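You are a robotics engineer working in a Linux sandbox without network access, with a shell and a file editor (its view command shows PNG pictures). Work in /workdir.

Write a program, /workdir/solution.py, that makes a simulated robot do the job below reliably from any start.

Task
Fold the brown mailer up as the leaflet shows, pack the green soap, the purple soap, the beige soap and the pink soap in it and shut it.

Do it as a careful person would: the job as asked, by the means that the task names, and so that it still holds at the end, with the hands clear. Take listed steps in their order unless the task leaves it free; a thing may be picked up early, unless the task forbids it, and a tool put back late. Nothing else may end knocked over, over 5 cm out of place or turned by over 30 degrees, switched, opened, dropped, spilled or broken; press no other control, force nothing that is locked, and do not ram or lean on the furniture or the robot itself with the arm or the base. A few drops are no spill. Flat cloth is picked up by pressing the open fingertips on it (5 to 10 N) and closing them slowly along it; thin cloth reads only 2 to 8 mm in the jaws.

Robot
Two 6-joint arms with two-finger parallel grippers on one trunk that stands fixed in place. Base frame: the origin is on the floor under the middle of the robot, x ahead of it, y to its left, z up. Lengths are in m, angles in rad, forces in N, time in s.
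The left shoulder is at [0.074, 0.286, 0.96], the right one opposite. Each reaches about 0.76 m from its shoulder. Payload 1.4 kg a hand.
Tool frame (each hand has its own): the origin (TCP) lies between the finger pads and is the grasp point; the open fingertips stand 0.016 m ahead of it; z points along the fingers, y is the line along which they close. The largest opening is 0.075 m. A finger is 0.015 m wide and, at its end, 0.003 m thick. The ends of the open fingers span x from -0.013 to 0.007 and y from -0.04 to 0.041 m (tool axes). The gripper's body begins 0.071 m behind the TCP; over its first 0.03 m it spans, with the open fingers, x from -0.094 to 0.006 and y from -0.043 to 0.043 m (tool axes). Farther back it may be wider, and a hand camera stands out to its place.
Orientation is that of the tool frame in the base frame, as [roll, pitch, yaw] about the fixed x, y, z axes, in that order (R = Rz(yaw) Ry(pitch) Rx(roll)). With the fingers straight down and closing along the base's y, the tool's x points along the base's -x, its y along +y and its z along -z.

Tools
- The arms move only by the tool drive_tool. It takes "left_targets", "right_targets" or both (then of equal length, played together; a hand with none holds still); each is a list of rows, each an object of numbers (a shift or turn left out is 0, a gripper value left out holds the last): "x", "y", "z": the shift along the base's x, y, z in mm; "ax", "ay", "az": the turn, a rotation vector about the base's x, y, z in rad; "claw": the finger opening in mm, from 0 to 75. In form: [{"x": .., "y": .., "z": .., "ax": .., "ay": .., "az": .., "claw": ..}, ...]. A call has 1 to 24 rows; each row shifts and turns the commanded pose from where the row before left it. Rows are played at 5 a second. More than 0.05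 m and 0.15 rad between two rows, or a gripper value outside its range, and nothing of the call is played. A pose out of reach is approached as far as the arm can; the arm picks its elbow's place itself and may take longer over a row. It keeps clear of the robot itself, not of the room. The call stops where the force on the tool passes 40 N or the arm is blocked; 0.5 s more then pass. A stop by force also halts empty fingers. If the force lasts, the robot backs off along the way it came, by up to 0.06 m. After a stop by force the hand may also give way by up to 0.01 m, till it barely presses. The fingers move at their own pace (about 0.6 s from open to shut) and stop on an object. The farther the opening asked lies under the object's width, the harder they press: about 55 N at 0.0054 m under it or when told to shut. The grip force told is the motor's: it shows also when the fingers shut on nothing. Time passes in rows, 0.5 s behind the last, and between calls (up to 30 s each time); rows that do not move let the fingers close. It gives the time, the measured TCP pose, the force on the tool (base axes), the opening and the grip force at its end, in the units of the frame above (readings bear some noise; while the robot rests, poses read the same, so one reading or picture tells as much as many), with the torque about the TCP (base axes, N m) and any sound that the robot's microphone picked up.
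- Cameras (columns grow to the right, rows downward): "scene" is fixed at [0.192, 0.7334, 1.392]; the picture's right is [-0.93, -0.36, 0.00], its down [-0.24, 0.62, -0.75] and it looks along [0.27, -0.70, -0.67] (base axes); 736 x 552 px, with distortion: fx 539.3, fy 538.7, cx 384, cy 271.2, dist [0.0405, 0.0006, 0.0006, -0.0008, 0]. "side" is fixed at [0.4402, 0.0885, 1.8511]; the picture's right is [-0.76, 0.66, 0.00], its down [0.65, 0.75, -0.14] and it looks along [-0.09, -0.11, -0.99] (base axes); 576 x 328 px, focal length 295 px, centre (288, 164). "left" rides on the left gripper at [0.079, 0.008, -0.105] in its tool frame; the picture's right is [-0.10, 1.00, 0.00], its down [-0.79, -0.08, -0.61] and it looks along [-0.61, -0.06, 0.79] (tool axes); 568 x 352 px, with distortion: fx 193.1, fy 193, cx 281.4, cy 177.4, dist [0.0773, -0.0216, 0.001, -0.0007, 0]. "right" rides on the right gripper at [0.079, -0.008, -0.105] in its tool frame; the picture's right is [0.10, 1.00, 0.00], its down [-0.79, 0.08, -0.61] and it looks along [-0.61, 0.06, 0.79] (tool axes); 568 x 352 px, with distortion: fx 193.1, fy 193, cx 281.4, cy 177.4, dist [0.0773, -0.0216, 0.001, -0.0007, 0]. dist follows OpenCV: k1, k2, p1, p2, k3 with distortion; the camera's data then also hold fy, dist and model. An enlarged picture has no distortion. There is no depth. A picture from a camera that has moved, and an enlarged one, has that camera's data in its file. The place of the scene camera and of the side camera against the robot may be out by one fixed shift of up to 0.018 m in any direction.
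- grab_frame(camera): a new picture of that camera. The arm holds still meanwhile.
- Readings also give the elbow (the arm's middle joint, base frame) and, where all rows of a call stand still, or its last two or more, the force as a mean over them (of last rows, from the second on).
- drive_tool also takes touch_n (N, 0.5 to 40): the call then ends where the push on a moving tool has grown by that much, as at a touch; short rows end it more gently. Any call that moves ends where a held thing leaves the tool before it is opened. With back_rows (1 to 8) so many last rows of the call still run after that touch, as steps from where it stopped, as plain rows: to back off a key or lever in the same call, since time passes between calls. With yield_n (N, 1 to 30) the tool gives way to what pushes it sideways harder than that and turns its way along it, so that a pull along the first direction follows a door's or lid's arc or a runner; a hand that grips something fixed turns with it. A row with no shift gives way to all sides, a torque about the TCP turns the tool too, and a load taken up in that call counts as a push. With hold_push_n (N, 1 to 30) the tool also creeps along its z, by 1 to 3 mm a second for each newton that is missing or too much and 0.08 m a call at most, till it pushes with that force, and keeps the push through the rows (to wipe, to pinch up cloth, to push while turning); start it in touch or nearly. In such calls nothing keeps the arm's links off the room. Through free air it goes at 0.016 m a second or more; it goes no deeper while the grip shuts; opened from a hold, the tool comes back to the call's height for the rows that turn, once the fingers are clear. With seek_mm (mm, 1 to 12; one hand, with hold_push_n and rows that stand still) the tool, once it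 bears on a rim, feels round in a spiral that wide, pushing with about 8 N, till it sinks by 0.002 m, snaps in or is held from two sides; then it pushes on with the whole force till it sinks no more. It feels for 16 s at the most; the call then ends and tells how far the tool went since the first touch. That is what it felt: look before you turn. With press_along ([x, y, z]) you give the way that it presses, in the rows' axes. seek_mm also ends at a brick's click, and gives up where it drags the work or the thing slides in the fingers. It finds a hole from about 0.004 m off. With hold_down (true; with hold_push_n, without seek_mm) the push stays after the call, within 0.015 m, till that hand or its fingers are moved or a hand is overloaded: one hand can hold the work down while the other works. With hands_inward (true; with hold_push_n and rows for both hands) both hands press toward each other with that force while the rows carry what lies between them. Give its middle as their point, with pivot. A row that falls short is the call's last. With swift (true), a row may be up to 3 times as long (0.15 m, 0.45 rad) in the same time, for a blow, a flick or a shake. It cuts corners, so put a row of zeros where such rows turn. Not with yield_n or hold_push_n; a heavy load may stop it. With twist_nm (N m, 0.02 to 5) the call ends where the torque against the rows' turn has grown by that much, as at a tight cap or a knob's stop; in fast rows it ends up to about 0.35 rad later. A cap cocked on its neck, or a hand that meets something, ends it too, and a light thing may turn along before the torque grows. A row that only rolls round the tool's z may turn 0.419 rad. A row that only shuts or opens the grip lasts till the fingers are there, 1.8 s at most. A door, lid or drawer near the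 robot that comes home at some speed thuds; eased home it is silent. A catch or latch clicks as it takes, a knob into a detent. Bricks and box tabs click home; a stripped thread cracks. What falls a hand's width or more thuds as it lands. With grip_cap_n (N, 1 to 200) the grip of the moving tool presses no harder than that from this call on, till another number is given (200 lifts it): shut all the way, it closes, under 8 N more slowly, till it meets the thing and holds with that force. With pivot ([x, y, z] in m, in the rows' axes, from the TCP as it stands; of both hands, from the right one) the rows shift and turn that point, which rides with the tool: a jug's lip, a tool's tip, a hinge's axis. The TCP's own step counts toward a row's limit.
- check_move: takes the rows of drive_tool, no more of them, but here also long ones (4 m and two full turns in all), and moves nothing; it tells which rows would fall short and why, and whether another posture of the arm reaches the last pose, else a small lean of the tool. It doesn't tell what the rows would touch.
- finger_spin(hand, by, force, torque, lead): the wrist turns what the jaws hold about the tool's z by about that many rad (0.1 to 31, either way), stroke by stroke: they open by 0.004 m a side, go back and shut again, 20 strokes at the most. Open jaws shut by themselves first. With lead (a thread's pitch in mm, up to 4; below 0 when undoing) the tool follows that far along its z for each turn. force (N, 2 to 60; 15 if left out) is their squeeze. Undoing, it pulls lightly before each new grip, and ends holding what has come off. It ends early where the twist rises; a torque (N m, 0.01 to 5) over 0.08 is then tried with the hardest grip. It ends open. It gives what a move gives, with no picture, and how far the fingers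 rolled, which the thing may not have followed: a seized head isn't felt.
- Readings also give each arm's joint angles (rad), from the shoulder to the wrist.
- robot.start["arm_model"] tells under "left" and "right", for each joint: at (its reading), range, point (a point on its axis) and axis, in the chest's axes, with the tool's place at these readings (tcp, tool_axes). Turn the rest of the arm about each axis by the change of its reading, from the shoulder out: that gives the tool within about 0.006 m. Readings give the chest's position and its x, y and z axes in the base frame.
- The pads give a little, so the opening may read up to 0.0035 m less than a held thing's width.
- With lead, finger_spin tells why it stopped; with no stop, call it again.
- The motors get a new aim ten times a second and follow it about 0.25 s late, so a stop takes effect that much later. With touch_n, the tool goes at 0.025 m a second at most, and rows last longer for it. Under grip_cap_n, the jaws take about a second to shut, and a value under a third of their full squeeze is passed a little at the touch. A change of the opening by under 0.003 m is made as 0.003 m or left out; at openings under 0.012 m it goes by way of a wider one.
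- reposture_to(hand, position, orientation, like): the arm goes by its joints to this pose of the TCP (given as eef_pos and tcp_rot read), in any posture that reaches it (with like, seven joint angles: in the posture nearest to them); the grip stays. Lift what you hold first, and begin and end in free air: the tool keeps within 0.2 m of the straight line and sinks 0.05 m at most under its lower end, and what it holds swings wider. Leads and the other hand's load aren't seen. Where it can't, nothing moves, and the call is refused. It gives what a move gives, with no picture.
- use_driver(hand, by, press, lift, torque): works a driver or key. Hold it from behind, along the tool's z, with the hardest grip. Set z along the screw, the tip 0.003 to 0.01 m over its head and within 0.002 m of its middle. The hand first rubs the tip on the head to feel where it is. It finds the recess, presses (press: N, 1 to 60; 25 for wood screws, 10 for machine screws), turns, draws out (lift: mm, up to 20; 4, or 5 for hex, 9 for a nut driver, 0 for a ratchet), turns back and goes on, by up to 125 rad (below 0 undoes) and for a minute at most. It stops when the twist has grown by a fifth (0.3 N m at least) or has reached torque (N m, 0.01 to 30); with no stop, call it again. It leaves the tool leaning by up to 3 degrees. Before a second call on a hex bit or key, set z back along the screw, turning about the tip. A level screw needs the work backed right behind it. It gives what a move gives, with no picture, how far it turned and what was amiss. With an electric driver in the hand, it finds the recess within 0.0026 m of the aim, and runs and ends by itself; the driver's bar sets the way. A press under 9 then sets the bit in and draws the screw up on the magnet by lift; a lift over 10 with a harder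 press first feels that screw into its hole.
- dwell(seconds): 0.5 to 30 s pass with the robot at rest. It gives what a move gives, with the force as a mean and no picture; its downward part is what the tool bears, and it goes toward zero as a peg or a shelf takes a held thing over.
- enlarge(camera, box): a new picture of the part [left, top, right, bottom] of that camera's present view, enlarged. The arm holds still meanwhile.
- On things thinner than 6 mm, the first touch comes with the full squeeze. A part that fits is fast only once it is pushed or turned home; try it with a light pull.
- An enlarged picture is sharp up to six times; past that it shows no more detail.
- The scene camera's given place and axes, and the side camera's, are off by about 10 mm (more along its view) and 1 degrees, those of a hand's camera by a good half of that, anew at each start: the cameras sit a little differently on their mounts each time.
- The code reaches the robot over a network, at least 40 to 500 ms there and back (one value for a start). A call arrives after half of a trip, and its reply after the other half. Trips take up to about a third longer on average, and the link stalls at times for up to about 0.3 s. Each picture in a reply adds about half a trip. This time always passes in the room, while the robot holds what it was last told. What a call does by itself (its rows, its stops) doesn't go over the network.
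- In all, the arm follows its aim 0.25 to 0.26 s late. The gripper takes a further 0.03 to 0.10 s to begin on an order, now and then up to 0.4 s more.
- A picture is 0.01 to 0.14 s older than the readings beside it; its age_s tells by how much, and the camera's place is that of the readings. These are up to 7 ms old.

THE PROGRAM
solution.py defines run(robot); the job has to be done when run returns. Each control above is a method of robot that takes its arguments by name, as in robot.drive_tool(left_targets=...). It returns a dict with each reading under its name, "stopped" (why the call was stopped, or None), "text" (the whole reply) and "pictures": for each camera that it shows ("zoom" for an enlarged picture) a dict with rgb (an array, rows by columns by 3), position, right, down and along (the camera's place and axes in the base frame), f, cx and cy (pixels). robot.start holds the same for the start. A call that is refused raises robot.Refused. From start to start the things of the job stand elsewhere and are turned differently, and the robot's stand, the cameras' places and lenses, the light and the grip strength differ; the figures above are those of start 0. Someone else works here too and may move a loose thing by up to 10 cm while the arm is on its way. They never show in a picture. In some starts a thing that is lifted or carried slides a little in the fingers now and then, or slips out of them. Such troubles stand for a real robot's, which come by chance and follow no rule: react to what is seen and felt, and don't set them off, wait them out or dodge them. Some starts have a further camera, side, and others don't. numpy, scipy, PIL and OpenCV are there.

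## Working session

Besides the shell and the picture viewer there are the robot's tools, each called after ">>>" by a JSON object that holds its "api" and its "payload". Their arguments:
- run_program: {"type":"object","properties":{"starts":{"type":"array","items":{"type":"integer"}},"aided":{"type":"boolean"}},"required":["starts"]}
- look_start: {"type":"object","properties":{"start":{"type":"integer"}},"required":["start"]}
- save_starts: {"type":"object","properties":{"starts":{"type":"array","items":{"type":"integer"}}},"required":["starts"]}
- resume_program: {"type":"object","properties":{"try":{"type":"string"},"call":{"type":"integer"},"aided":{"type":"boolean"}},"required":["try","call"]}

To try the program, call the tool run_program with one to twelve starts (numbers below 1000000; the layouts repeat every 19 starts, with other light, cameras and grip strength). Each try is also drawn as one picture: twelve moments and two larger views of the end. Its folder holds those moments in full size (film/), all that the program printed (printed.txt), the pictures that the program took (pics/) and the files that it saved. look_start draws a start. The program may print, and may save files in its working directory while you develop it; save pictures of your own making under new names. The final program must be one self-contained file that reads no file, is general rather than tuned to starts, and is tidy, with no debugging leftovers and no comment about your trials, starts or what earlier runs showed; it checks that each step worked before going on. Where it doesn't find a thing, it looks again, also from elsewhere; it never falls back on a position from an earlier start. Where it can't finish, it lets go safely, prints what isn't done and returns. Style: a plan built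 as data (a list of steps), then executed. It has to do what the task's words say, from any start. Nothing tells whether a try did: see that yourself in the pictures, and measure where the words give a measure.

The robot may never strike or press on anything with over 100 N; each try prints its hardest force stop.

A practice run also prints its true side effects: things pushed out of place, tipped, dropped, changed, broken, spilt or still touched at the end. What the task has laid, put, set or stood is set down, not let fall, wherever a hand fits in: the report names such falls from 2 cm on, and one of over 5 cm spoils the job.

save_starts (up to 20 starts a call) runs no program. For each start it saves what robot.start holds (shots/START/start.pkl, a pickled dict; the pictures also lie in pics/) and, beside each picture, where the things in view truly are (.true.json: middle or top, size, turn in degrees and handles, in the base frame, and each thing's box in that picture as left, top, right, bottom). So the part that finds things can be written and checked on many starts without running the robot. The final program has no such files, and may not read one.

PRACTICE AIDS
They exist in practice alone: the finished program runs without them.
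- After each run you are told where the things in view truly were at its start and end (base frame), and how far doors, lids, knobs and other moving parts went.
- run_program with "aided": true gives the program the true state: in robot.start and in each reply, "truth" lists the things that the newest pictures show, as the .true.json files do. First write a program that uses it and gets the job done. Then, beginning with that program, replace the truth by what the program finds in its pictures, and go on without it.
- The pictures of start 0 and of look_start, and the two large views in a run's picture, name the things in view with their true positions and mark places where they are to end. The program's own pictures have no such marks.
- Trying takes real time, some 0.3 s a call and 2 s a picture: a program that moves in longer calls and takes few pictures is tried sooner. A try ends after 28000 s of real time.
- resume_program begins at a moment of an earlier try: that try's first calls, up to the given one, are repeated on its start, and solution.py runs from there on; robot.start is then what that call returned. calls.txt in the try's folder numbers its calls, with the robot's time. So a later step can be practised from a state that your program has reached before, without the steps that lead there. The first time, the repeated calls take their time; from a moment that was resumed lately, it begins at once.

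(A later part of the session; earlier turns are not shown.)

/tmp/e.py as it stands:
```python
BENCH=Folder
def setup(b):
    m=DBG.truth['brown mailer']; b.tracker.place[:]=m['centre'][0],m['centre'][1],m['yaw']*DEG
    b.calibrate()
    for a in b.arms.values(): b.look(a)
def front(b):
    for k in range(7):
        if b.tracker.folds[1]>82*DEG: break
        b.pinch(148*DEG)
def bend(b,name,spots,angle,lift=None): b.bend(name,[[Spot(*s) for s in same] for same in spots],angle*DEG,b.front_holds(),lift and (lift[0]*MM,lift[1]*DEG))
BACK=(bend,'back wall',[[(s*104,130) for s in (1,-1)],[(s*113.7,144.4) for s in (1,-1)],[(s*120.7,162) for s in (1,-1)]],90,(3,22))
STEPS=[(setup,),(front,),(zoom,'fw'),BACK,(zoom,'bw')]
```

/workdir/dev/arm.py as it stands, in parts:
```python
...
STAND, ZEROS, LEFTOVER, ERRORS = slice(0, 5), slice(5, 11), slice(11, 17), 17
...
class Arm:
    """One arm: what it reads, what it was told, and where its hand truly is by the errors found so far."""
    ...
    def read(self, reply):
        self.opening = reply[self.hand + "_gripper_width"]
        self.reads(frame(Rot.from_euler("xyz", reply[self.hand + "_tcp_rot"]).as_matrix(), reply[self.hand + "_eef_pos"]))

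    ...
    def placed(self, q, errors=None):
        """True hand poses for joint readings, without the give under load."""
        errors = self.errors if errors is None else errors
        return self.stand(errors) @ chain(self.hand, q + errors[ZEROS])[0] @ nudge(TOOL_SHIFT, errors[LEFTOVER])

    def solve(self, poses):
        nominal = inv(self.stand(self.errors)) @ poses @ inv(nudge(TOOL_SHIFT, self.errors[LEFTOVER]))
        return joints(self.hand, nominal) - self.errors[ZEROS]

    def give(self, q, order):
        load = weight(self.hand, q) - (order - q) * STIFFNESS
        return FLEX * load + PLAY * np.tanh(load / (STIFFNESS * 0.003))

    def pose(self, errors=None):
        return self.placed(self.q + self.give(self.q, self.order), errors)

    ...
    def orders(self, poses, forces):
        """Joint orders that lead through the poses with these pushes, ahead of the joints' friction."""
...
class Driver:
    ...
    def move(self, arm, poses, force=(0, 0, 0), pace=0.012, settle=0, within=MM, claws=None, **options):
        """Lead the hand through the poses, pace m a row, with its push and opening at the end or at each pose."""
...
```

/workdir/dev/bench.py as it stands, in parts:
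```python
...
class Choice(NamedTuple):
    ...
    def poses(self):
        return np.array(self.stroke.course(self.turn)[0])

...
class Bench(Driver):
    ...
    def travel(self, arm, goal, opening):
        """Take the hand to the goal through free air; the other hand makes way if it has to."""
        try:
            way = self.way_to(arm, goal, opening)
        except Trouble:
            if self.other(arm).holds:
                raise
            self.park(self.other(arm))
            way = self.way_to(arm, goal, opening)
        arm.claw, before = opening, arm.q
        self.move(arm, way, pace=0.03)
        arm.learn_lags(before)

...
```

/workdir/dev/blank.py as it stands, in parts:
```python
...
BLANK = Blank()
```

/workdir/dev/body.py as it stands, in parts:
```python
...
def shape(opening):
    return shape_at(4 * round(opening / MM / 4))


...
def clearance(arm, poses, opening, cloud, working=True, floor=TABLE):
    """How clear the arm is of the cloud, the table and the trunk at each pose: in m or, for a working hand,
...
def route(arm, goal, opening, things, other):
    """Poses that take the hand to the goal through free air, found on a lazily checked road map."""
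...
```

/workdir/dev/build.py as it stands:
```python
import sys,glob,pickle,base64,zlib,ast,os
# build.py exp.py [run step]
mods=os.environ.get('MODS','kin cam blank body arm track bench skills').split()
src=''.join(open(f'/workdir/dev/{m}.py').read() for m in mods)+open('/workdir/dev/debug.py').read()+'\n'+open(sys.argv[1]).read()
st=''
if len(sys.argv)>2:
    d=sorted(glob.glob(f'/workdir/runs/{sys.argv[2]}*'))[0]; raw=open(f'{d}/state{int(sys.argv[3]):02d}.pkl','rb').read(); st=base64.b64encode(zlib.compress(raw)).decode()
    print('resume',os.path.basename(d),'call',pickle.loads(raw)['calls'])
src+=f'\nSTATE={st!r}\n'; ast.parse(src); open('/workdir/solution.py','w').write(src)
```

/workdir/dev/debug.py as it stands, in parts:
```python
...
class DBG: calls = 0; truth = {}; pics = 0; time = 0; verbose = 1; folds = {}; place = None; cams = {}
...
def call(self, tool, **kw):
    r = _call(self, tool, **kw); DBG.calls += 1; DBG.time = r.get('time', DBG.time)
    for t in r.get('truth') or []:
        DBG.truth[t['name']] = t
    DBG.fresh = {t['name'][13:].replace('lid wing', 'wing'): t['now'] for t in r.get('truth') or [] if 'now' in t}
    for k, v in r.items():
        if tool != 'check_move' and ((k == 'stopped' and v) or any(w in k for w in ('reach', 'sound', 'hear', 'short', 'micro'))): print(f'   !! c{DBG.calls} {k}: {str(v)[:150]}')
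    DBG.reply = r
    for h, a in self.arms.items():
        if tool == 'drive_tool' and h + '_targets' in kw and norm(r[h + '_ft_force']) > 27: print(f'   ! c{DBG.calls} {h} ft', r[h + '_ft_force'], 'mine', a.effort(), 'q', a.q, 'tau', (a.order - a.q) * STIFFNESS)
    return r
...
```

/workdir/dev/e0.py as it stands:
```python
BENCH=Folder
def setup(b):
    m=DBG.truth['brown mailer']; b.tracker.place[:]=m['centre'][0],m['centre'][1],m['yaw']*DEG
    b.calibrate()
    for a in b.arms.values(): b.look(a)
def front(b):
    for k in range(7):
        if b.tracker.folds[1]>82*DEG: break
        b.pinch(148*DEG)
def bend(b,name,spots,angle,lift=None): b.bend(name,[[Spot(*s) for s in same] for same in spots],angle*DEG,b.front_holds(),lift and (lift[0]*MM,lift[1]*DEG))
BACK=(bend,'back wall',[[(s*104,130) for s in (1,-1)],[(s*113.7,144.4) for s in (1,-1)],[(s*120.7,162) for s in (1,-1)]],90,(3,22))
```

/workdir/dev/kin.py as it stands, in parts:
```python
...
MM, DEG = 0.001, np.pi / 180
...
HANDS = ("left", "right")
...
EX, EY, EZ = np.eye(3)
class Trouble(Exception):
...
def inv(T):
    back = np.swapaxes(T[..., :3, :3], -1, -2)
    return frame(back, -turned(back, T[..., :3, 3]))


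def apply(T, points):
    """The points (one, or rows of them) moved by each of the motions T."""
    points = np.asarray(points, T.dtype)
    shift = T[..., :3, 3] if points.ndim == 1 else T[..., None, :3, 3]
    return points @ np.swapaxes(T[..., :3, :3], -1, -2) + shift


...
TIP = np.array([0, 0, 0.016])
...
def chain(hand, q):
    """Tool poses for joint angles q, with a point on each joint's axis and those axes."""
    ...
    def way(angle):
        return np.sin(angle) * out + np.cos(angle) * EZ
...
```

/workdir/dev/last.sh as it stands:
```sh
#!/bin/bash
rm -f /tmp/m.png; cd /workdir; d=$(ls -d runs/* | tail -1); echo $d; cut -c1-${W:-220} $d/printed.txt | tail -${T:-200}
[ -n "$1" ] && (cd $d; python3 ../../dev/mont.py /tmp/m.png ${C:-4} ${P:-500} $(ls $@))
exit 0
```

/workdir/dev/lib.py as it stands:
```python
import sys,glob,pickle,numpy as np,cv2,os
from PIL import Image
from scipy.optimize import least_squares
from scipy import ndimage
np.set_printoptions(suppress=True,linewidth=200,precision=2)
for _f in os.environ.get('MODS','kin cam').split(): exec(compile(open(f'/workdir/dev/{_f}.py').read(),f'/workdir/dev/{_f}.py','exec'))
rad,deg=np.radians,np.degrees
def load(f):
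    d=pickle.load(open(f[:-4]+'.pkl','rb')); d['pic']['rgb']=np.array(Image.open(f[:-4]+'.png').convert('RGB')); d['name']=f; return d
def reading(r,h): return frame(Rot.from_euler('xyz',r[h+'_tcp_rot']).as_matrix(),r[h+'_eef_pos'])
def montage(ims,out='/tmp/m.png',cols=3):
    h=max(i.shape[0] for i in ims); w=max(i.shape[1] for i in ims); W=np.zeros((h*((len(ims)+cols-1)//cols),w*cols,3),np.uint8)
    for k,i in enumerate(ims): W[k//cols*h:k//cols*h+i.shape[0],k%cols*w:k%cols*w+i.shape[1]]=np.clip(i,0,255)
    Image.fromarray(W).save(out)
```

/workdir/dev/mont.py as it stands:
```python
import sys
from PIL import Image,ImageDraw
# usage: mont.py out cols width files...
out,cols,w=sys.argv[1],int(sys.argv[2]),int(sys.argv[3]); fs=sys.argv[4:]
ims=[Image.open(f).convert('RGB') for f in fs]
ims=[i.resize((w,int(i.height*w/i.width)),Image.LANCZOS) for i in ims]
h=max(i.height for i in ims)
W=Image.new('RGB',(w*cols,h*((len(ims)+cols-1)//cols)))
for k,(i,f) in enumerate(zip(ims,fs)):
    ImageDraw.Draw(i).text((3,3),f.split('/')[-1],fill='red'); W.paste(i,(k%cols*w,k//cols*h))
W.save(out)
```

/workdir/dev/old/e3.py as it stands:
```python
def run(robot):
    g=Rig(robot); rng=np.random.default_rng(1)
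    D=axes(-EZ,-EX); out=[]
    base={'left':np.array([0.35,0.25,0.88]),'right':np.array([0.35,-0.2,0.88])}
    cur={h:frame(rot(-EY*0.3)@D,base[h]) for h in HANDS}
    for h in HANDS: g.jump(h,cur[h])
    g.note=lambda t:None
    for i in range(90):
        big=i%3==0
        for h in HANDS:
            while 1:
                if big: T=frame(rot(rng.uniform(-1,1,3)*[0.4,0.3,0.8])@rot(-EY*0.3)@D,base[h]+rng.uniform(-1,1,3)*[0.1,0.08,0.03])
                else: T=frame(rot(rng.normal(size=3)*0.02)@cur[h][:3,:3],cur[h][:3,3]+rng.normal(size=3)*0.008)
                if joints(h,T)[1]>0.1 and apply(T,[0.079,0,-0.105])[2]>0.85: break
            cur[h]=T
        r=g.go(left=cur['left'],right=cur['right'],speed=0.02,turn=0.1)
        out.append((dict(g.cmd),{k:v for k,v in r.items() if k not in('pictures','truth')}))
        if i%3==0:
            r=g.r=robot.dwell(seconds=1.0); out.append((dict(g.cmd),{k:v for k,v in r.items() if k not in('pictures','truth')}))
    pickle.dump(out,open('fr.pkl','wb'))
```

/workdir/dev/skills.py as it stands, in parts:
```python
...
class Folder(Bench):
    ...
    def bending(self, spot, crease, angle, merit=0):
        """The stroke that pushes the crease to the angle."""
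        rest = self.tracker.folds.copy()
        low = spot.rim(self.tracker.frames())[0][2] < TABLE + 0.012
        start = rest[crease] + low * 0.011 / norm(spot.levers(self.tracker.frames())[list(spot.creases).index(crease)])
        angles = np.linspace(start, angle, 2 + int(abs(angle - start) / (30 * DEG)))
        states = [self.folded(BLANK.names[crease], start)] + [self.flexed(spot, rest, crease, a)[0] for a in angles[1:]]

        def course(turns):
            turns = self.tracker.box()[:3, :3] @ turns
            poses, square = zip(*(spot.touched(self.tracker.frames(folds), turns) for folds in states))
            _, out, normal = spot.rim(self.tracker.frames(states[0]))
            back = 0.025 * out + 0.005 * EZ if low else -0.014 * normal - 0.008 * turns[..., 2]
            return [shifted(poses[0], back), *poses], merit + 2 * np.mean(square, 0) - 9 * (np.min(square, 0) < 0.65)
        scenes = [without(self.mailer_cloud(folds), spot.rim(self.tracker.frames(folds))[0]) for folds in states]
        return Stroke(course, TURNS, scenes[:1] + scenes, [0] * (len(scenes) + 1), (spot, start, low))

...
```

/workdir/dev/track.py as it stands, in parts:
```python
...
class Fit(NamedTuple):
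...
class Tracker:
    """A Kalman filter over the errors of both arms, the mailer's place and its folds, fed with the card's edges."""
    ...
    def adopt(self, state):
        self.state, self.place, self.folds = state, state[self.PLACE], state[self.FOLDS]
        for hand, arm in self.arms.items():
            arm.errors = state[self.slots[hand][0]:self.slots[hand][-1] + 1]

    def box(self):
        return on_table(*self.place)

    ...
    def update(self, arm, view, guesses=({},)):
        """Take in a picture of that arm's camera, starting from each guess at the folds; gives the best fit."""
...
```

```bash
cd /workdir && cat dev/track.py
```

```text
# ---------------------------------------------------------------- finding the cameras, the hands and the mailer

def edge_search(image, uv, normals, reach, blur, hidden=None, signed=True):
    """Along each normal, within reach pixels: where the image falls most steeply, and by how much."""
    most = np.ceil(np.max(reach)) + 1
    steps = np.arange(-most, most + 0.1, 0.5 if most < 10 else 1)
    grid = uv[:, None] + steps[:, None] * normals[:, None]
    fall = -np.gradient(sample(cv2.GaussianBlur(image, (0, 0), blur), grid), steps, axis=1) * (blur + 0.6)
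    fall = np.where(np.reshape(signed, (-1, 1)), fall, np.abs(fall))
    away = steps / np.reshape(reach, (-1, 1))
    fall *= np.where(np.abs(away) <= 1, 1 - 0.4 * away ** 2, 0)
    if hidden is not None:
        fall *= sample(hidden, grid) < 0.1
    return peak(fall, steps)


def picture_normals(view, camera, points, tangents, outward):
    """The points' pixels, and there the unit normals of their edges, on the outward side."""
    uv = view.project(points, camera)
    along = view.project(points + tangents * MM, camera) - uv
    normals = unit(along[:, ::-1] * [1, -1])
    return uv, normals * np.sign((normals * (view.project(points + outward * MM, camera) - uv)).sum(1))[:, None]


def find_mount(nominal, shots):
    """The hand camera's pose in its tool frame, from the fingers' outlines in pictures at several openings."""
    z = np.r_[np.linspace(-36, 10, 24), 15]
    is_tip = np.tile(z > 14, 2)
    side, z = np.repeat([1, -1], len(z)), np.tile(z, 2)
    thickness = np.interp(z, PAD_Z, PAD_THICKNESS) * np.where(is_tip, 0.5, 1)
    mount, spread = nominal, np.array([0.005, 0.005, 0.01, 0.008, 0.008, 0.008])
    for reach in (22, 14, 8, 5, 4, 3, 3):
        seen = []
        for view, opening in shots:
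            points = np.column_stack([6 + 0 * z, side * (opening / MM / 2 + thickness), z]) * MM
            slope = (np.interp(z + 1, PAD_Z, PAD_THICKNESS) - thickness) * side
            uv, normals = picture_normals(view, mount, points, np.column_stack([0 * z, slope, 1 + 0 * z]), side[:, None] * EY)
            normals[is_tip] = unit(uv[is_tip] - view.project(points[is_tip] - [0, 0, 2 * MM], mount))
            darkness = -np.minimum(view.rgb.max(2), 2 * np.median(view.rgb[-25:, 200:360].max(2)) + 60)
            offset, strength = edge_search(darkness, uv, normals, np.where(is_tip, 2 * reach, reach), 0.7)
            good = (strength > 6) & (~is_tip | (reach < 10))
            seen.append((view, points[good], (uv + offset[:, None] * normals)[good], normals[good] * (1 + is_tip[good, None])))

        def misfit(d):
            off = [((view.project(p, nudge(nominal, d)) - uv) * n).sum(1) / (0.12 * reach) for view, p, uv, n in seen]
            return np.concatenate(off + [d / spread])
        begin = np.r_[(inv(nominal) @ mount)[:3, 3], rotvec((inv(nominal) @ mount)[:3, :3])]
        fit = least_squares(misfit, begin, loss="soft_l1" if reach > 6 else "cauchy", x_scale=0.003)
        mount = nudge(nominal, fit.x)
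    return mount, np.sum(np.abs(fit.fun[:-6]) < 2.5) / len(z) / len(shots)


class Fit(NamedTuple):
    state: np.ndarray
    cov: np.ndarray
    seen: np.ndarray
    fitted: np.ndarray

    def share(self):
        return self.fitted.sum() / max(self.seen.sum(), 20)

    def worth(self):
        return self.fitted.sum() - 0.5 * self.seen.sum()


class Tracker:
    """A Kalman filter over the errors of both arms, the mailer's place and its folds, fed with the card's edges."""

    PLACE, FOLDS = slice(2 * ERRORS, 2 * ERRORS + 3), slice(2 * ERRORS + 3, None)

    def __init__(self, arms):
        self.arms = arms
        self.state = np.r_[ERROR_MEAN, ERROR_MEAN, np.zeros(3 + len(BLANK.names))]
        self.cov = np.diag(np.r_[ERROR_SPREAD, ERROR_SPREAD, 0.02, 0.02, 0.06, np.zeros(len(BLANK.names))] ** 2)
        self.slots = {hand: np.arange(ERRORS) + i * ERRORS for i, hand in enumerate(HANDS)}
        self.last = {hand: arm.q for hand, arm in arms.items()}
        self.adopt(self.state)

    def adopt(self, state):
        self.state, self.place, self.folds = state, state[self.PLACE], state[self.FOLDS]
        for hand, arm in self.arms.items():
            arm.errors = state[self.slots[hand][0]:self.slots[hand][-1] + 1]

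    def box(self):
        return on_table(*self.place)

    def frames(self, folds=None):
        return BLANK.frames(self.box(), self.folds if folds is None else folds)

    def spreads(self, shift, turn, folds=()):
        spread = np.zeros(len(self.state))
        spread[self.PLACE] = shift, shift, turn
        for name in folds:
            spread[self.FOLDS][BLANK.index[name]] = folds[name]
        return np.diag(spread ** 2)

    def doubt(self, shift=0, turn=0, folds=()):
        """Allow for the mailer having slid and turned, and for folds (name -> spread) having changed."""
        self.cov = self.cov + self.spreads(shift, turn, folds)

    def spread(self, name):
        return np.sqrt(np.diag(self.cov)[self.FOLDS][BLANK.index[name]])

    def age(self, arm):
        """What was left over of an arm's error fades as its posture changes."""
        kept = np.exp(-0.05 - norm(arm.q - self.last[arm.hand]) / 0.6)
        slots, self.last[arm.hand] = self.slots[arm.hand][LEFTOVER], arm.q
        self.state[slots] *= kept
        self.cov[slots] *= kept
        self.cov[:, slots] *= kept
        self.cov[slots, slots] += (1 - kept ** 2) * ERROR_SPREAD[LEFTOVER] ** 2

    def hidden(self, arm, view):
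        """A mask of where the robot's hands, or the picture's border, may hide things."""
        mask, pose = np.zeros(view.rgb.shape[:2], np.float32), arm.pose()
        own, other = shape(arm.opening).skin, self.arms[OTHER[arm.hand]]
        points = np.vstack([apply(pose, own[own[:, 2] > -0.095]), arm_cloud(other, other.pose()[None], other.opening)])
        local = apply(inv(pose @ arm.mount), points)
        for uv, depth in zip(view.pixels(local), local[:, 2]):
            if depth > 0.02:
                cv2.circle(mask, (round(uv[0]), round(uv[1])), round(2 + 0.008 * view.focal[0] / depth), 1, -1)
        mask[:3], mask[-3:], mask[:, :3], mask[:, -3:] = 1, 1, 1, 1
        return mask

    def edges(self, arm, view, hidden):
        """The card's edges that the camera should see: their pixels and normals, whether the room lies behind
        them, their panels, and how each moves along its normal with the state."""
        camera, frames = arm.pose() @ arm.mount, self.frames()
        eye, R, owner = camera[:3, 3], frames[BLANK.owner, :3, :3], BLANK.owner
        points, outward = turned(R, BLANK.points) + frames[owner, :3, 3], turned(R, BLANK.normals)
        facing = (unit(eye - points) * R[:, :, 2]).sum(1)
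        cut = BLANK.beyond < 0
        sideways = unit(np.cross(np.cross(outward, R[:, :, 2]), eye - points))
        sideways *= np.sign((sideways * outward).sum(1))[:, None]
        pixel = (norm(points - eye) / view.focal[0])[:, None]
        inside = points - sideways * pixel * 1.5
        points = points + HALF_CARD * np.where(cut[:, None], R[:, :, 2] * np.sign(facing)[:, None], sideways)
        uv, normals = picture_normals(view, camera, points, np.cross(outward, R[:, :, 2]), sideways)
        keep = view.holds(uv) & (sample(hidden, uv) < 0.1) & (np.abs(facing) > 0.08)
        near, beside = BLANK.hits(frames, eye, inside), BLANK.hits(frames, eye, points + sideways * (MM + 2.5 * pixel))
        keep &= (near.argmin(0) == owner) & np.isfinite(near.min(0))
        free, behind = np.isinf(beside.min(0)), beside.argmin(0)
        apart = (beside.min(0) - 1) * norm(points - eye)
        level = np.abs((frames[behind, :3, 2] * R[:, :, 2]).sum(1)) > 0.9
        keep &= free | (cut & (apart > np.where(level, 0.02, 0.006)))
        points, uv, normals, owner = points[keep], uv[keep], normals[keep], owner[keep]
        slope = np.column_stack([((view.project(points + 1e-5 * e, camera) - uv) * normals).sum(1) / 1e-5 for e in np.eye(3)])
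        lines = np.hstack([slope, np.cross(points, slope)])
        H = np.zeros((len(points), len(self.state)))
        for slot, change in zip(self.slots[arm.hand], np.eye(ERRORS) * 1e-5):
            motion = arm.pose(arm.errors + change) @ arm.mount @ inv(camera)
            H[:, slot] = -lines @ np.r_[motion[:3, 3], rotvec(motion[:3, :3])] / 1e-5
        H[:, self.PLACE] = np.column_stack([slope[:, :2], lines @ np.r_[np.cross(frames[0, :3, 3], EZ), EZ]])
        hinges, ways = BLANK.hinges(frames)
        H[:, self.FOLDS] = lines @ np.hstack([np.cross(hinges, ways), ways]).T * BLANK.carries.T[owner]
        return uv, normals, free[keep], owner, H

    def fit(self, arm, view, hidden, prior, prior_cov):
        """The state that suits the picture, from this prior on, with the edges seen and those that fit, by panel."""
        self.adopt(prior)
        brown = view.rgb[..., 0] - view.rgb[..., 2]
        for most in (36, 24, 16, 10, 6, 4, 3, 3):
            uv, normals, free, owner, H = self.edges(arm, view, hidden)
            if len(uv) < 12:
                return Fit(prior, prior_cov, np.zeros(len(self.folds)), np.zeros(len(self.folds)))
            reach = np.minimum(most, 3 + 3 * np.sqrt(((H @ prior_cov) * H).sum(1)))
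            offset, strength = edge_search(brown, uv, normals, reach, 0.7 + most / 20, hidden, free)
            found, noise = strength > 3, 0.2 + reach / 8
            wanted, change = offset + H @ (self.state - prior), self.state - prior
            for slack in (3, 2, 1, 1):
                weights = found / (1 + ((wanted - H @ change) / noise / slack) ** 2) ** 2 / (3 * noise) ** 2
                cov = np.linalg.solve(np.eye(len(prior)) + prior_cov @ (H.T * weights) @ H, prior_cov)
                change = cov @ (H.T * weights) @ wanted
            self.adopt(prior + change)
        fits = found & (np.abs(wanted - H @ change) < 1.2)
        return Fit(self.state, (cov + cov.T) / 2, *(np.bincount(owner, w, len(self.folds)) for w in (None, fits)))

    def update(self, arm, view, guesses=({},)):
        """Take in a picture of that arm's camera, starting from each guess at the folds; gives the best fit."""
        self.age(arm)
        state, hidden, fits = self.state, self.hidden(arm, view), []
        for slid in (0, 1):
            for guess in guesses:
                prior, cov = state.copy(), self.cov + slid * self.spreads(8 * MM, 3 * DEG)
                for name, angle in guess.items():
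                    prior[self.FOLDS][BLANK.index[name]] = angle
                fits.append(self.fit(arm, view, hidden, prior, cov))
            best = max(fits, key=Fit.worth)
            if best.share() > 0.8:
                break
        self.adopt(best.state if best.share() > 0.5 else state)
        self.cov = best.cov if best.share() > 0.5 else self.cov
        return best
```

View /workdir/start0/pics/000_scene.png

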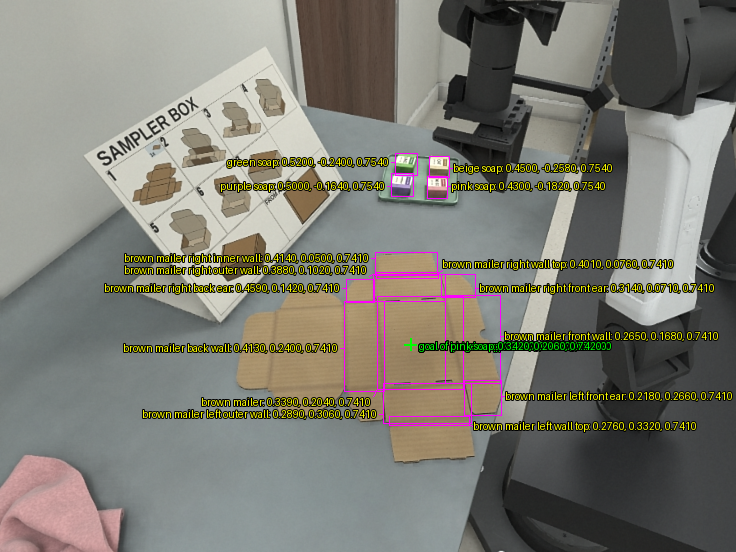

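```bash
cd /workdir && dev/last.sh | tail -30; ls runs/034_start11; cat /tmp/e.py | tail -3; cat dev/e3.py
```

```text
  c59 arrive r s1.1 z[-5  0 -9] x[ 9  0 -5]
  c61 look r 0.88/239 d0.4 tip[ 24.5 -48.7  66. ] F[-2.1  0.2 -3. ]
  c69 probe up tip[ 22.8 -18.2  14.8] z[-5.  -6.2 -6.1] w23.2 F[  1.1   0.9 -21.8] fw=64~1(149) rfe=-1~1(-23) lfe=0~1(-23) M(370, 153, 741, -109, 0) est[ 377.1  151.9 -108.1]
  c71 probe dwelt tip[ 22.8 -18.8  14.8] z[-4.9 -6.2 -6. ] w22.1 F[  0.5   0.8 -22.5] fw=64~1(146) rfe=-1~1(-25) lfe=0~1(-25)
  c74 look r 0.86/207 d3.4 tip[ 21.5 -52.3  63.7] F[ 2.5 -0.3  6. ] fw=82~1(85) rfe=-9~1(-11) lfe=0~8(-11) M(372, 149, 741, -108, 0) est[ 378.   149.  -107.8]
== 2 c74 t117 real128 cpu4 zoom fw
  c76 zoom fw
== 3 c76 t117 real129 cpu4 bend back wall 90 (3, 22)
  c76 arrive l s1.9 z[ 4  1 -9] x[ 9 -1  4]
  c79 look l 0.95/166 d3.3 tip[-64.4 -64.5  57.7] F[-0.1  1.4  0.3]
  c84 arrive r s2.1 z[-7  3 -7] x[-4 -9  0]
n.py", line 1201, in bend
    work = self.prepare([self.bending(spot, crease, angle, -0.5 * k) for k, same in enumerate(spots) for spot in same], holds)
  File "solution.py", line 1015, in prepare
    self.arrive(work)
    ~~~~~~~~~~~^^^^^^
  File "solution.py", line 1287, in arrive
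    return _arrive(self, c, *a, **k)
  File "solution.py", line 959, in arrive
    self.travel(arm, choice.poses()[0], choice.stroke.openings[0])
    ~~~~~~~~~~~^^^^^^^^^^^^^^^^^^^^^^^^^^^^^^^^^^^^^^^^^^^^^^^^^^^
  File "solution.py", line 941, in travel
    way = self.way_to(arm, goal, opening)
  File "solution.py", line 936, in way_to
    return route(arm, goal, max(opening, arm.claw), np.vstack([self.mailer_cloud(), self.things]), self.body(self.other(arm)))
  File "solution.py", line 464, in route
    raise Trouble(f"no free way for the {arm.hand} hand")
<run_path>.Trouble: no free way for the right hand

== end c84 t135 real147
c0020_right.pkl
c0030_right.pkl
c0033_right.pkl
c0035_right.pkl
c0043_right.pkl
c0046_right.pkl
c0048_right.pkl
c0056_right.pkl
c0059_right.pkl
c0061_right.pkl
c0069_right.pkl
c0071_right.pkl
c0074_right.pkl
c0079_left.pkl
calls.txt
film
film.png
g0033.pkl
g0046.pkl
g0059.pkl
g0074.pkl
pics
printed.txt
solution.py
state01.pkl
state02.pkl
state03.pkl
z0076_fw.png
def bend(b,name,spots,angle,lift=None): b.bend(name,[[Spot(*s) for s in same] for same in spots],angle*DEG,b.front_holds(),lift and (lift[0]*MM,lift[1]*DEG))
BACK=(bend,'back wall',[[(s*104,130) for s in (1,-1)],[(s*113.7,144.4) for s in (1,-1)],[(s*120.7,162) for s in (1,-1)]],90,(3,22))
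STEPS=[(setup,),(front,),(zoom,'fw'),BACK,(zoom,'bw')]
import re
BENCH=Folder
def probe(b):
    L,R=b.arms['left'],b.arms['right']; rnd=np.random.default_rng(1); out=[]
    def rows(arm,Ts):
        c=chain(arm.hand,arm.order)[0]; o=[]
        for T in Ts:
            o.append(dict(zip(('x','y','z','ax','ay','az'),map(float,[*(T[:3,3]-c[:3,3])*1e3,*rotvec(T[:3,:3]@c[:3,:3].T)])))); c=T
        return o
    def jump(arm,T):
        b.call('reposture_to',hand=arm.hand,position=T[:3,3].tolist(),orientation=Rot.from_matrix(T[:3,:3]).as_euler('xyz').tolist()); arm.order=joints(arm.hand,T)
    jump(R,frame(axes(-EZ,-EX),(0.33,-0.35,0.9)))
    for w in (0,0,0,0,0,75):
        while 1:
            T=frame(TURNS[rnd.integers(900)],(0.36,0.08,0.85))
            if leeway(joints('left',T))>0.15 and T[1,2]<0.2: break
        jump(L,T); b.set_claw(L,w*MM); b.set_claw(R,w*MM); n=0
        while n<30:
            t=TURNS[rnd.integers(1100)]; end=T[:3,3]+rnd.normal(0,0.06,3)*[1,0.3,0.6]
            Ts=frame(t,end+np.linspace(0.3,-0.05,117)[:,None]*-EY); q=joints('right',Ts)
            d=np.array([cKDTree(apply(T,shape(w).skin)).query(apply(x,shape(w).skin[::3]))[0].min() for x in Ts[::4]])
            dl=norm(link_balls('right',q[::4])[:,:,None]-link_balls('left',L.order)).min((1,2))-0.09
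            hit=np.nonzero(np.minimum(d,dl)<0.008)[0]
            if not len(hit) or hit[0]<7: continue
            k=hit[0]*4; idx=np.r_[k-28,np.arange(k-21,k+1)]
            if leeway(q[idx]).min()<0.1: continue
            try: txt=b.call('check_move',right_targets=rows(R,Ts[idx]))['text']
            except Exception as e: txt=str(e)
            m=re.search(r'\(row (\d+): ([^;]*);',txt); n+=1
            out.append((w,L.order,L.q,q[idx],int(m.group(1))-1 if m else None,m.group(2) if m else txt))
    pickle.dump(out,open('probe.pkl','wb')); print(txt[:400])
STEPS=[(probe,)]
```

```bash
cd /workdir && cat > dev/fake.py <<'EOF'
# offline dry run: perfect arms, folds follow the first guess
import sys,os,time; sys.path.insert(0,'/workdir/dev'); os.environ.setdefault('MODS','kin cam blank body arm track bench skills')
from lib import *
import copy,json,traceback
np.set_printoptions(precision=1)
exec(open('/workdir/dev/e0.py').read())
class Fake(BENCH):
    quiet=False
    def play(self,arm,orders,claws=None,**o):
        arm.order=orders[-1]; arm.claw=arm.claw if claws is None else float(np.clip(claws[-1],0,0.075)); arm.opening=arm.claw
        q=arm.solve(arm.aim); arm.q=q-arm.give(q,arm.order); arm.reading=chain(arm.hand,arm.q)[0]; self.rows=getattr(self,'rows',0)+len(orders)+5
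    def call(self,*a,**k): return {}
    def probe(self,*a): pass
    def look(self,arm,guesses=({},)):
        for n,a in guesses[0].items(): self.tracker.folds[BLANK.index[n]]=a
        return Fit(None,None,np.ones(len(BLANK.names))*30,np.ones(len(BLANK.names))*30)
    def arrive(self,c,*a,**k):
        R=self.tracker.box()[:3,:3].T@c.poses()[0][:3,:3]; p=apply(inv(self.tracker.box())@c.poses()[1],TIP)
        if not self.quiet: print(f'   {c.arm.hand[0]} s{c.score:.1f} z{np.round(R[:,2]*10).astype(int)} x{np.round(R[:,0]*10).astype(int)} at{np.round(p/MM).astype(int)}')
        return super().arrive(c,*a,**k)
def fake(run,step):
    s=pickle.load(open(sorted(glob.glob(f'/workdir/runs/{run}*'))[0]+f'/state{step:02d}.pkl','rb'))
    b=Fake.__new__(Fake); b.arms={h:Arm.__new__(Arm) for h in HANDS}; b.tracker=Tracker.__new__(Tracker); b.tracker.arms=b.arms
    for h,a in b.arms.items(): a.__dict__.update(s['arms'][h])
    b.tracker.__dict__.update(s['tracker']); b.tracker.adopt(b.tracker.state); b.__dict__.update(s['bench']); return b
EOF
cat > /tmp/t.py <<'EOF'
exec(open('/workdir/dev/fake.py').read())
b=fake('034',3)
try: BACK[0](b,*BACK[1:])
except Trouble as e:
    print(e); tb=sys.exc_info()[2]
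    while tb.tb_next: tb=tb.tb_next
    L=tb.tb_frame.f_locals; print(L['at_ends']*1e3,len(L['nodes']),L['ends'],len(L['checked']),L['_'])
    arm=L['arm']; at=arm.placed(L['ends'])
    print(clearance(arm,at,0,L['things'],False)*1e3,clearance(arm,at,0,L['other'],False,0)*1e3, L['opening'])
EOF
python3 /tmp/t.py
```

```text
   l s1.9 z[ 4  1 -9] x[ 9 -1  4] at[-53 -60  29]
   r s2.1 z[-7  3 -7] x[-4 -9  0] at[110 148   0]
no free way for the right hand
[ 28.  -25.6] 122 [[-0.5  0.2  1.5  1.5 -0.  -0.5]
 [ 0.4  0.8  2.  -0.5  0.3  1.2]] 120 121
[40.   5.6] [40. 40.] 0.075
```

```bash
cd /workdir && python3 - <<'EOF'
import re
s=open('dev/bench.py').read()
s=s.replace("return route(arm, goal, max(opening, arm.claw), np","return route(arm, goal, min(opening, arm.claw), np")
s=s.replace("""        arm.claw, before = opening, arm.q
        self.move(arm, way, pace=0.03)
""","""        arm.claw, before = min(opening, arm.claw), arm.q
        self.move(arm, way + way[-1:], pace=0.03, claws=[arm.claw] * len(way) + [opening])
""")
open('dev/bench.py','w').write(s)
EOF
python3 /tmp/t.py; python3 dev/build.py /tmp/e.py 034 3
```

```text
   l s1.9 z[ 4  1 -9] x[ 9 -1  4] at[-53 -60  29]
   r s2.1 z[-7  3 -7] x[-4 -9  0] at[110 148   0]
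resume 034_start11 call 76
```

>>> {"api": "resume_program", "payload": {"try": "034_start11", "call": 76, "aided": true}}

```text
start 11: the program ran to its end; ended at 142 s after 11 calls; force stops 1, the hardest at 40 N; side effects: sampler front is still touched; sampler left front ear is still touched; picture: runs/035_start11/film.png
truly, at the start (base frame, m): brown mailer middle [0.373, 0.154, 0.741], turned -109.0 degrees; green soap middle [0.428, -0.239, 0.754], turned 149.0 degrees; brown mailer inside top [0.377, 0.152, 0.742], turned -109.0 degrees; purple soap middle [0.358, -0.204, 0.754], turned 152.0 degrees; beige soap middle [0.396, -0.303, 0.754], turned 155.0 degrees; pink soap middle [0.326, -0.269, 0.754], turned 158.0 degrees; green soap tray middle [0.377, -0.254, 0.745], turned 154.0 degrees; brown mailer right front ear middle [0.261, 0.077, 0.741], turned to -0.0 degrees (shut 90.0, open 0.0); brown mailer right wall top middle [0.327, 0.019, 0.741], turned to 0.0 degrees (shut 90.0, open 0.0); brown mailer right inner wall middle [0.318, -0.008, 0.741], turned to 0.0 degrees (shut 90.0, open 0.0); brown mailer right outer wall middle [0.337, 0.046, 0.741], turned to -0.0 degrees (shut 90.0, open 0.0); brown mailer right back ear middle [0.415, 0.024, 0.741], turned to 0.0 degrees (shut 90.0, open 0.0); brown mailer front wall middle [0.295, 0.18, 0.741], turned to 0.0 degrees (shut 90.0, open 0.0); brown mailer back wall middle [0.451, 0.127, 0.741], turned to -0.0 degrees (shut 90.0, open 0.0); brown mailer right lid wing middle [0.498, 0.009, 0.741], turned to 0.0 degrees (shut 90.0, open 0.0); brown mailer left front ear middle [0.332, 0.283, 0.741], turned to -0.0 degrees (shut 90.0, open 0.0)
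truly, at the end (base frame, m): brown mailer middle [0.371, 0.149, 0.741], turned -108.0 degrees; green soap middle [0.428, -0.239, 0.754], turned 149.0 degrees; brown mailer inside top [0.375, 0.148, 0.743], turned -108.0 degrees; purple soap middle [0.358, -0.204, 0.754], turned 152.0 degrees; beige soap middle [0.396, -0.303, 0.754], turned 155.0 degrees; pink soap middle [0.326, -0.269, 0.754], turned 158.0 degrees; brown mailer left front ear middle [0.347, 0.271, 0.766], turned to -3.1 degrees (shut 90.0, open 0.0); brown mailer front wall middle [0.315, 0.167, 0.767], turned to 82.7 degrees (shut 90.0, open 0.0); brown mailer right lid wing middle [0.499, 0.006, 0.741], turned to 0.0 degrees (shut 90.0, open 0.0); brown mailer right back ear middle [0.415, 0.02, 0.741], turned to 0.0 degrees (shut 90.0, open 0.0); brown mailer left outer wall middle [0.407, 0.257, 0.741], turned to 0.1 degrees (shut 90.0, open 0.0); brown mailer left wall top middle [0.416, 0.285, 0.741], turned to 0.0 degrees (shut 90.0, open 0.0); brown mailer left inner wall middle [0.425, 0.312, 0.741], turned to 0.0 degrees (shut 90.0, open 0.0); brown mailer right wall top middle [0.327, 0.013, 0.741], turned to -0.0 degrees (shut 90.0, open 0.0); brown mailer right inner wall middle [0.318, -0.014, 0.741], turned to -0.0 degrees (shut 90.0, open 0.0); brown mailer right outer wall middle [0.336, 0.041, 0.741], turned to 0.0 degrees (shut 90.0, open 0.0)
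truly, parts that move: brown mailer right front ear turns from 90 (shut) to 0 (open) degrees: -0 at the start, -25.3 to -0 on the way, -11.4 at the end; brown mailer right wall top turns from 90 (shut) to 0 (open) degrees: 0 at the start, 0 to 0 on the way, -0 at the end; brown mailer right inner wall turns from 90 (shut) to 0 (open) degrees: 0 at the start, 0 to 0 on the way, -0 at the end; brown mailer right outer wall turns from 90 (shut) to 0 (open) degrees: -0 at the start, -0 to 0.1 on the way, 0 at the end; brown mailer right back ear turns from 90 (shut) to 0 (open) degrees: 0 at the start, 0 to 0 on the way, 0 at the end; brown mailer front wall turns from 90 (shut) to 0 (open) degrees: 0 at the start, 0 to 148.6 on the way, 82.7 at the end; brown mailer back wall turns from 90 (shut) to 0 (open) degrees: -0 at the start, -0 to -0 on the way, -0 at the end; brown mailer right lid wing turns from 90 (shut) to 0 (open) degrees: 0 at the start, 0 to 0 on the way, 0 at the end
== 3 c76 t0 real0 cpu0 bend back wall 90 (3, 22)
  c76 arrive l s1.9 z[ 4  1 -9] x[ 9 -1  4]
  c79 look l 0.95/158 d3.2 tip[-63.9 -66.   55.5] F[-1.2  1.2  1.9] fw=83~1(85) rfe=-9~1(-11) lfe=0~8(-11) M(372, 149, 741, -108, 0) est[ 376.9  150.4 -107.8]
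  c84 arrive r s2.1 z[-7  3 -7] x[-4 -9  0]
   !! c85 stopped: stopped in row 22 (right hand): the force on the tool passed its limit at 40 N (the readings are from after the stop); the commanded pose is now the m
, in arrive
    self.travel(arm, choice.poses()[0], choice.stroke.openings[0])
    ~~~~~~~~~~~^^^^^^^^^^^^^^^^^^^^^^^^^^^^^^^^^^^^^^^^^^^^^^^^^^^
  File "solution.py", line 948, in travel
    self.move(arm, way + way[-1:], pace=0.03, claws=[arm.claw] * len(way) + [opening])
    ~~~~~~~~~^^^^^^^^^^^^^^^^^^^^^^^^^^^^^^^^^^^^^^^^^^^^^^^^^^^^^^^^^^^^^^^^^^^^^^^^^
  File "solution.py", line 624, in move
    self.play(arm, orders + orders[-1:], np.interp([*at, at[-1]], np.arange(len(poses)), claws), **options)
    ~~~~~~~~~^^^^^^^^^^^^^^^^^^^^^^^^^^^^^^^^^^^^^^^^^^^^^^^^^^^^^^^^^^^^^^^^^^^^^^^^^^^^^^^^^^^^^^^^^^^^^^
  File "solution.py", line 609, in play
    raise Trouble(reply["stopped"] or "the arm fell short")
<run_path>.Trouble: stopped in row 22 (right hand): the force on the tool passed its limit at 40 N (the readings are from after the stop); the commanded pose is now the measured one

== end c87 t142 real35
```

```bash
cd /workdir && cat runs/035_start11/calls.txt | tail -12 | cut -c1-400; python3 -c "
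from PIL import Image
im=Image.open('runs/035_start11/film.png'); print(im.size)"; ls runs/035_start11/film
```

```text
76 117.7 s enlarge
77 124.2 s drive_tool
78 127.4 s drive_tool
79 127.6 s grab_frame
80 128.9 s drive_tool
81 130.0 s drive_tool
82 132.0 s drive_tool
83 133.5 s drive_tool
84 134.8 s drive_tool
85 140.1 s drive_tool
86 141.0 s reposture_to
87 141.9 s reposture_to
(1280, 1000)
00_18s.png
01_28s.png
02_38s.png
03_49s.png
04_61s.png
05_73s.png
06_78s.png
07_90s.png
08_111s.png
09_124s.png
10_132s.png
11_142s.png
```

View /workdir/runs/035_start11/film.png

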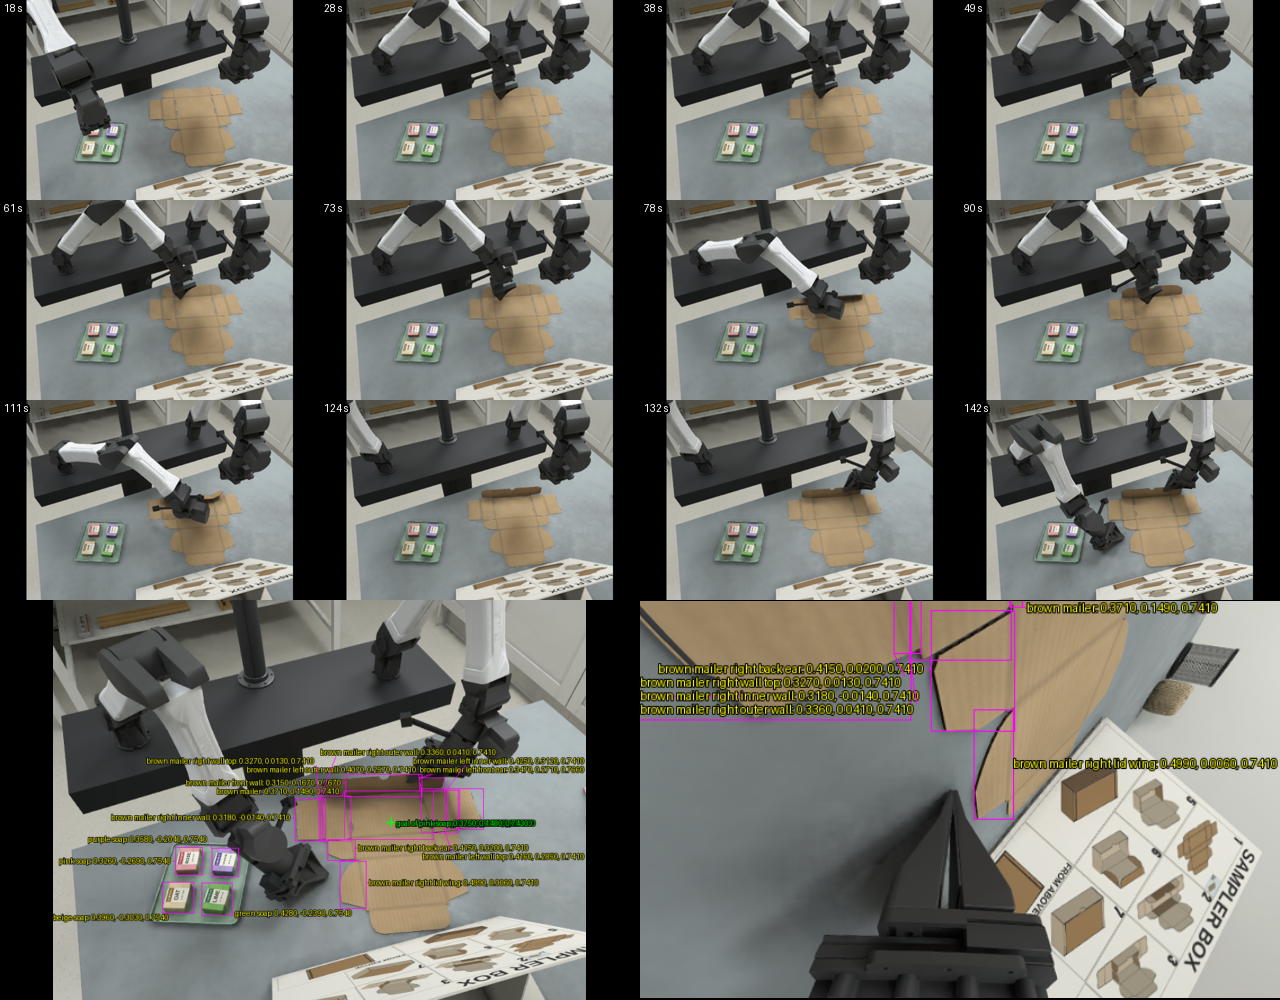

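```bash
cd /workdir && grep -a '!!' runs/035_start11/printed.txt | cut -c1-400; cat > /tmp/t.py <<'EOF'
exec(open('/workdir/dev/fake.py').read())
b=fake('034',3)
op=Fake.play
def play(self,arm,orders,*a,**k):
    if arm.hand=='right':
        for o in orders: 
            T=arm.placed(o); print(apply(T,TIP)*1e3, apply(T,shape(0).hull)[:,2].min()*1e3-740, o)
        R=arm; J=np.array([(apply(arm.placed(orders[-1],arm.errors+d),TIP)-apply(arm.placed(orders[-1]),TIP))/1e-5 for d in np.eye(ERRORS)*1e-5]).T
        sl=self.tracker.slots['right']; print('sd',np.sqrt(np.diag(J@self.tracker.cov[np.ix_(sl,sl)]@J.T))*1e3, arm.errors*1e3, arm.lag[1]*1e3,arm.lag[-1]*1e3)
        sys.exit()
    op(self,arm,orders,*a,**k)
Fake.play=play
BACK[0](b,*BACK[1:])
EOF
python3 /tmp/t.py
```

```text
   !! c85 stopped: stopped in row 22 (right hand): the force on the tool passed its limit at 40 N (the readings are from after the stop); the commanded pose is now the m
   l s1.9 z[ 4  1 -9] x[ 9 -1  4] at[-53 -60  29]
[350.6 121.  832.5] 89.39796045742071 [ 1.   0.7  1.5  0.5  0.1 -0.2]
[384.1 105.6 855.6] 112.24413116612038 [ 0.9  0.7  1.4  0.5  0.1 -0.2]
[408.   82.  868.7] 125.33645495900578 [ 0.8  0.6  1.4  0.6  0.1 -0.2]
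[429.7  56.3 881.2] 137.84473946760488 [ 0.8  0.6  1.4  0.6  0.1 -0.2]
[449.3  29.  893.6] 150.28719762250262 [ 0.7  0.6  1.4  0.6  0.1 -0.2]
[464.6  -1.5 903.1] 159.76397711877735 [ 0.6  0.6  1.4  0.7  0.1 -0.2]
[466.4 -40.9 897.1] 154.11956103267846 [ 0.6  0.5  1.5  0.7  0.1 -0.3]
[472.5 -75.5 902. ] 159.1500036087673 [ 0.5  0.5  1.5  0.8  0.  -0.3]
[ 476.1 -110.1  907.5] 164.86230026348687 [ 0.4  0.5  1.5  0.8  0.  -0.3]
[ 476.8 -144.9  913.2] 170.7550651075402 [ 0.4  0.5  1.5  0.9  0.  -0.3]
[ 474.5 -179.6  919.1] 176.8390749268757 [ 0.3  0.5  1.5  0.9  0.  -0.3]
[ 469.1 -213.9  925.2] 183.1260823826193 [ 0.2  0.4  1.5  1.   0.  -0.3]
[ 460.6 -247.4  931.5] 189.62564532148804 [ 0.2  0.4  1.5  1.   0.  -0.4]
[ 448.9 -280.   938. ] 196.3418288182578 [ 0.1  0.4  1.5  1.1  0.  -0.4]
[ 434.2 -311.3  944.8] 203.32894096986627 [ 0.   0.4  1.5  1.1  0.  -0.4]
[ 416.6 -340.8  951.8] 210.59472736036514 [-0.1  0.3  1.5  1.2 -0.  -0.4]
[ 396.2 -368.4  959.2] 218.14832341964473 [-0.1  0.3  1.5  1.2 -0.  -0.4]
[ 373.  -393.5  966.8] 226.01068014977602 [-0.2  0.3  1.5  1.3 -0.  -0.4]
[ 347.3 -415.9  974.7] 234.21143557275707 [-0.3  0.2  1.5  1.4 -0.  -0.5]
[ 319.3 -435.2  983. ] 242.7734620435599 [-0.4  0.2  1.5  1.4 -0.  -0.5]
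[ 289.3 -451.   991.7] 251.64194508711796 [-0.5  0.2  1.5  1.5 -0.  -0.5]
[ 289.3 -451.   991.7] 251.64194508711796 [-0.5  0.2  1.5  1.5 -0.  -0.5]
sd [6.6 3.6 2. ] [ -2.8  -0.1  -1.5  -1.8 -24.3   0.7   1.   11.1 -55.9   9.   14.1   0.2  -0.1   0.1  -0.5  -3.2   0.1] [ 4.5 23.4 13.1 21.  16.6 14. ] [ 4.6 25.7 19.5 23.8 15.  13.9]
```

```bash
cd /workdir && sed -i "s/    if arm.hand=='right':/    if arm.hand=='right' and b.arms['left'].holds:/; s/for o in orders: /for o in orders[-12:]: /; s/R=arm; J/print(len(orders)); J/" /tmp/t.py && python3 /tmp/t.py
```

```text
   l s1.9 z[ 4  1 -9] x[ 9 -1  4] at[-53 -60  29]
   r s2.1 z[-7  3 -7] x[-4 -9  0] at[110 148   0]
[ 482.1 -278.   826.1] 84.98732443583037 [-0.1  0.5  1.8  0.5  0.2  0.3]
[ 491.2 -253.4  813.7] 72.59667168220653 [-0.   0.6  1.8  0.4  0.2  0.4]
[ 498.2 -227.7  801.9] 60.92463472905433 [0.  0.6 1.8 0.3 0.2 0.5]
[ 502.9 -201.2  790.8] 50.025580168510714 [0.1 0.6 1.9 0.3 0.2 0.6]
[ 505.1 -174.1  780.5] 39.963995862745264 [0.1 0.7 1.9 0.1 0.2 0.7]
[ 504.7 -146.5  771.1] 30.819434762640753 [0.2 0.7 1.9 0.  0.3 0.8]
[ 501.5 -118.8  762.6] 22.6619540939098 [ 0.2  0.7  1.9 -0.1  0.3  0.9]
[495.4 -91.2 755.2] 15.546829167472993 [ 0.3  0.8  2.  -0.2  0.3  1. ]
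[486.5 -64.2 748.8] 9.552352852871081 [ 0.3  0.8  2.  -0.3  0.3  1.1]
[474.6 -37.9 743.5] 4.718347020745796 [ 0.4  0.8  2.  -0.4  0.3  1.2]
[459.8 -12.9 739.5] 0.856816926546685 [ 0.4  0.9  2.1 -0.5  0.4  1.3]
[459.8 -12.9 739.5] 0.856816926546685 [ 0.4  0.9  2.1 -0.5  0.4  1.3]
21
sd [5.8 3.9 1.4] [ -2.8  -0.1  -1.5  -1.8 -24.3   0.7   1.   11.1 -55.9   9.   14.1   0.2  -0.1   0.1  -0.5  -3.2   0.1] [ 4.5 23.4 13.1 21.  16.6 14. ] [ 4.6 25.7 19.5 23.8 15.  13.9]
```

```bash
cd /workdir && python3 - <<'EOF'
s=open('dev/skills.py').read()
s=s.replace("low * 0.011 /","low * 0.02 /").replace("0.025 * out + 0.005 * EZ if low","0.025 * out + 0.012 * EZ if low")
open('dev/skills.py','w').write(s)
s=open('dev/debug.py').read()
s=s.replace("""    DBG.reply = r
""","""    DBG.reply = r
    if r.get('stopped'): print('   ', [(h[0], apply(a.pose(), TIP) / MM, r[h + '_ft_force']) for h, a in self.arms.items()])
""").replace("str(v)[:150]","str(v)[:110]")
open('dev/debug.py','w').write(s)
EOF
python3 dev/build.py /tmp/e.py 034 3
```

```text
resume 034_start11 call 76
```

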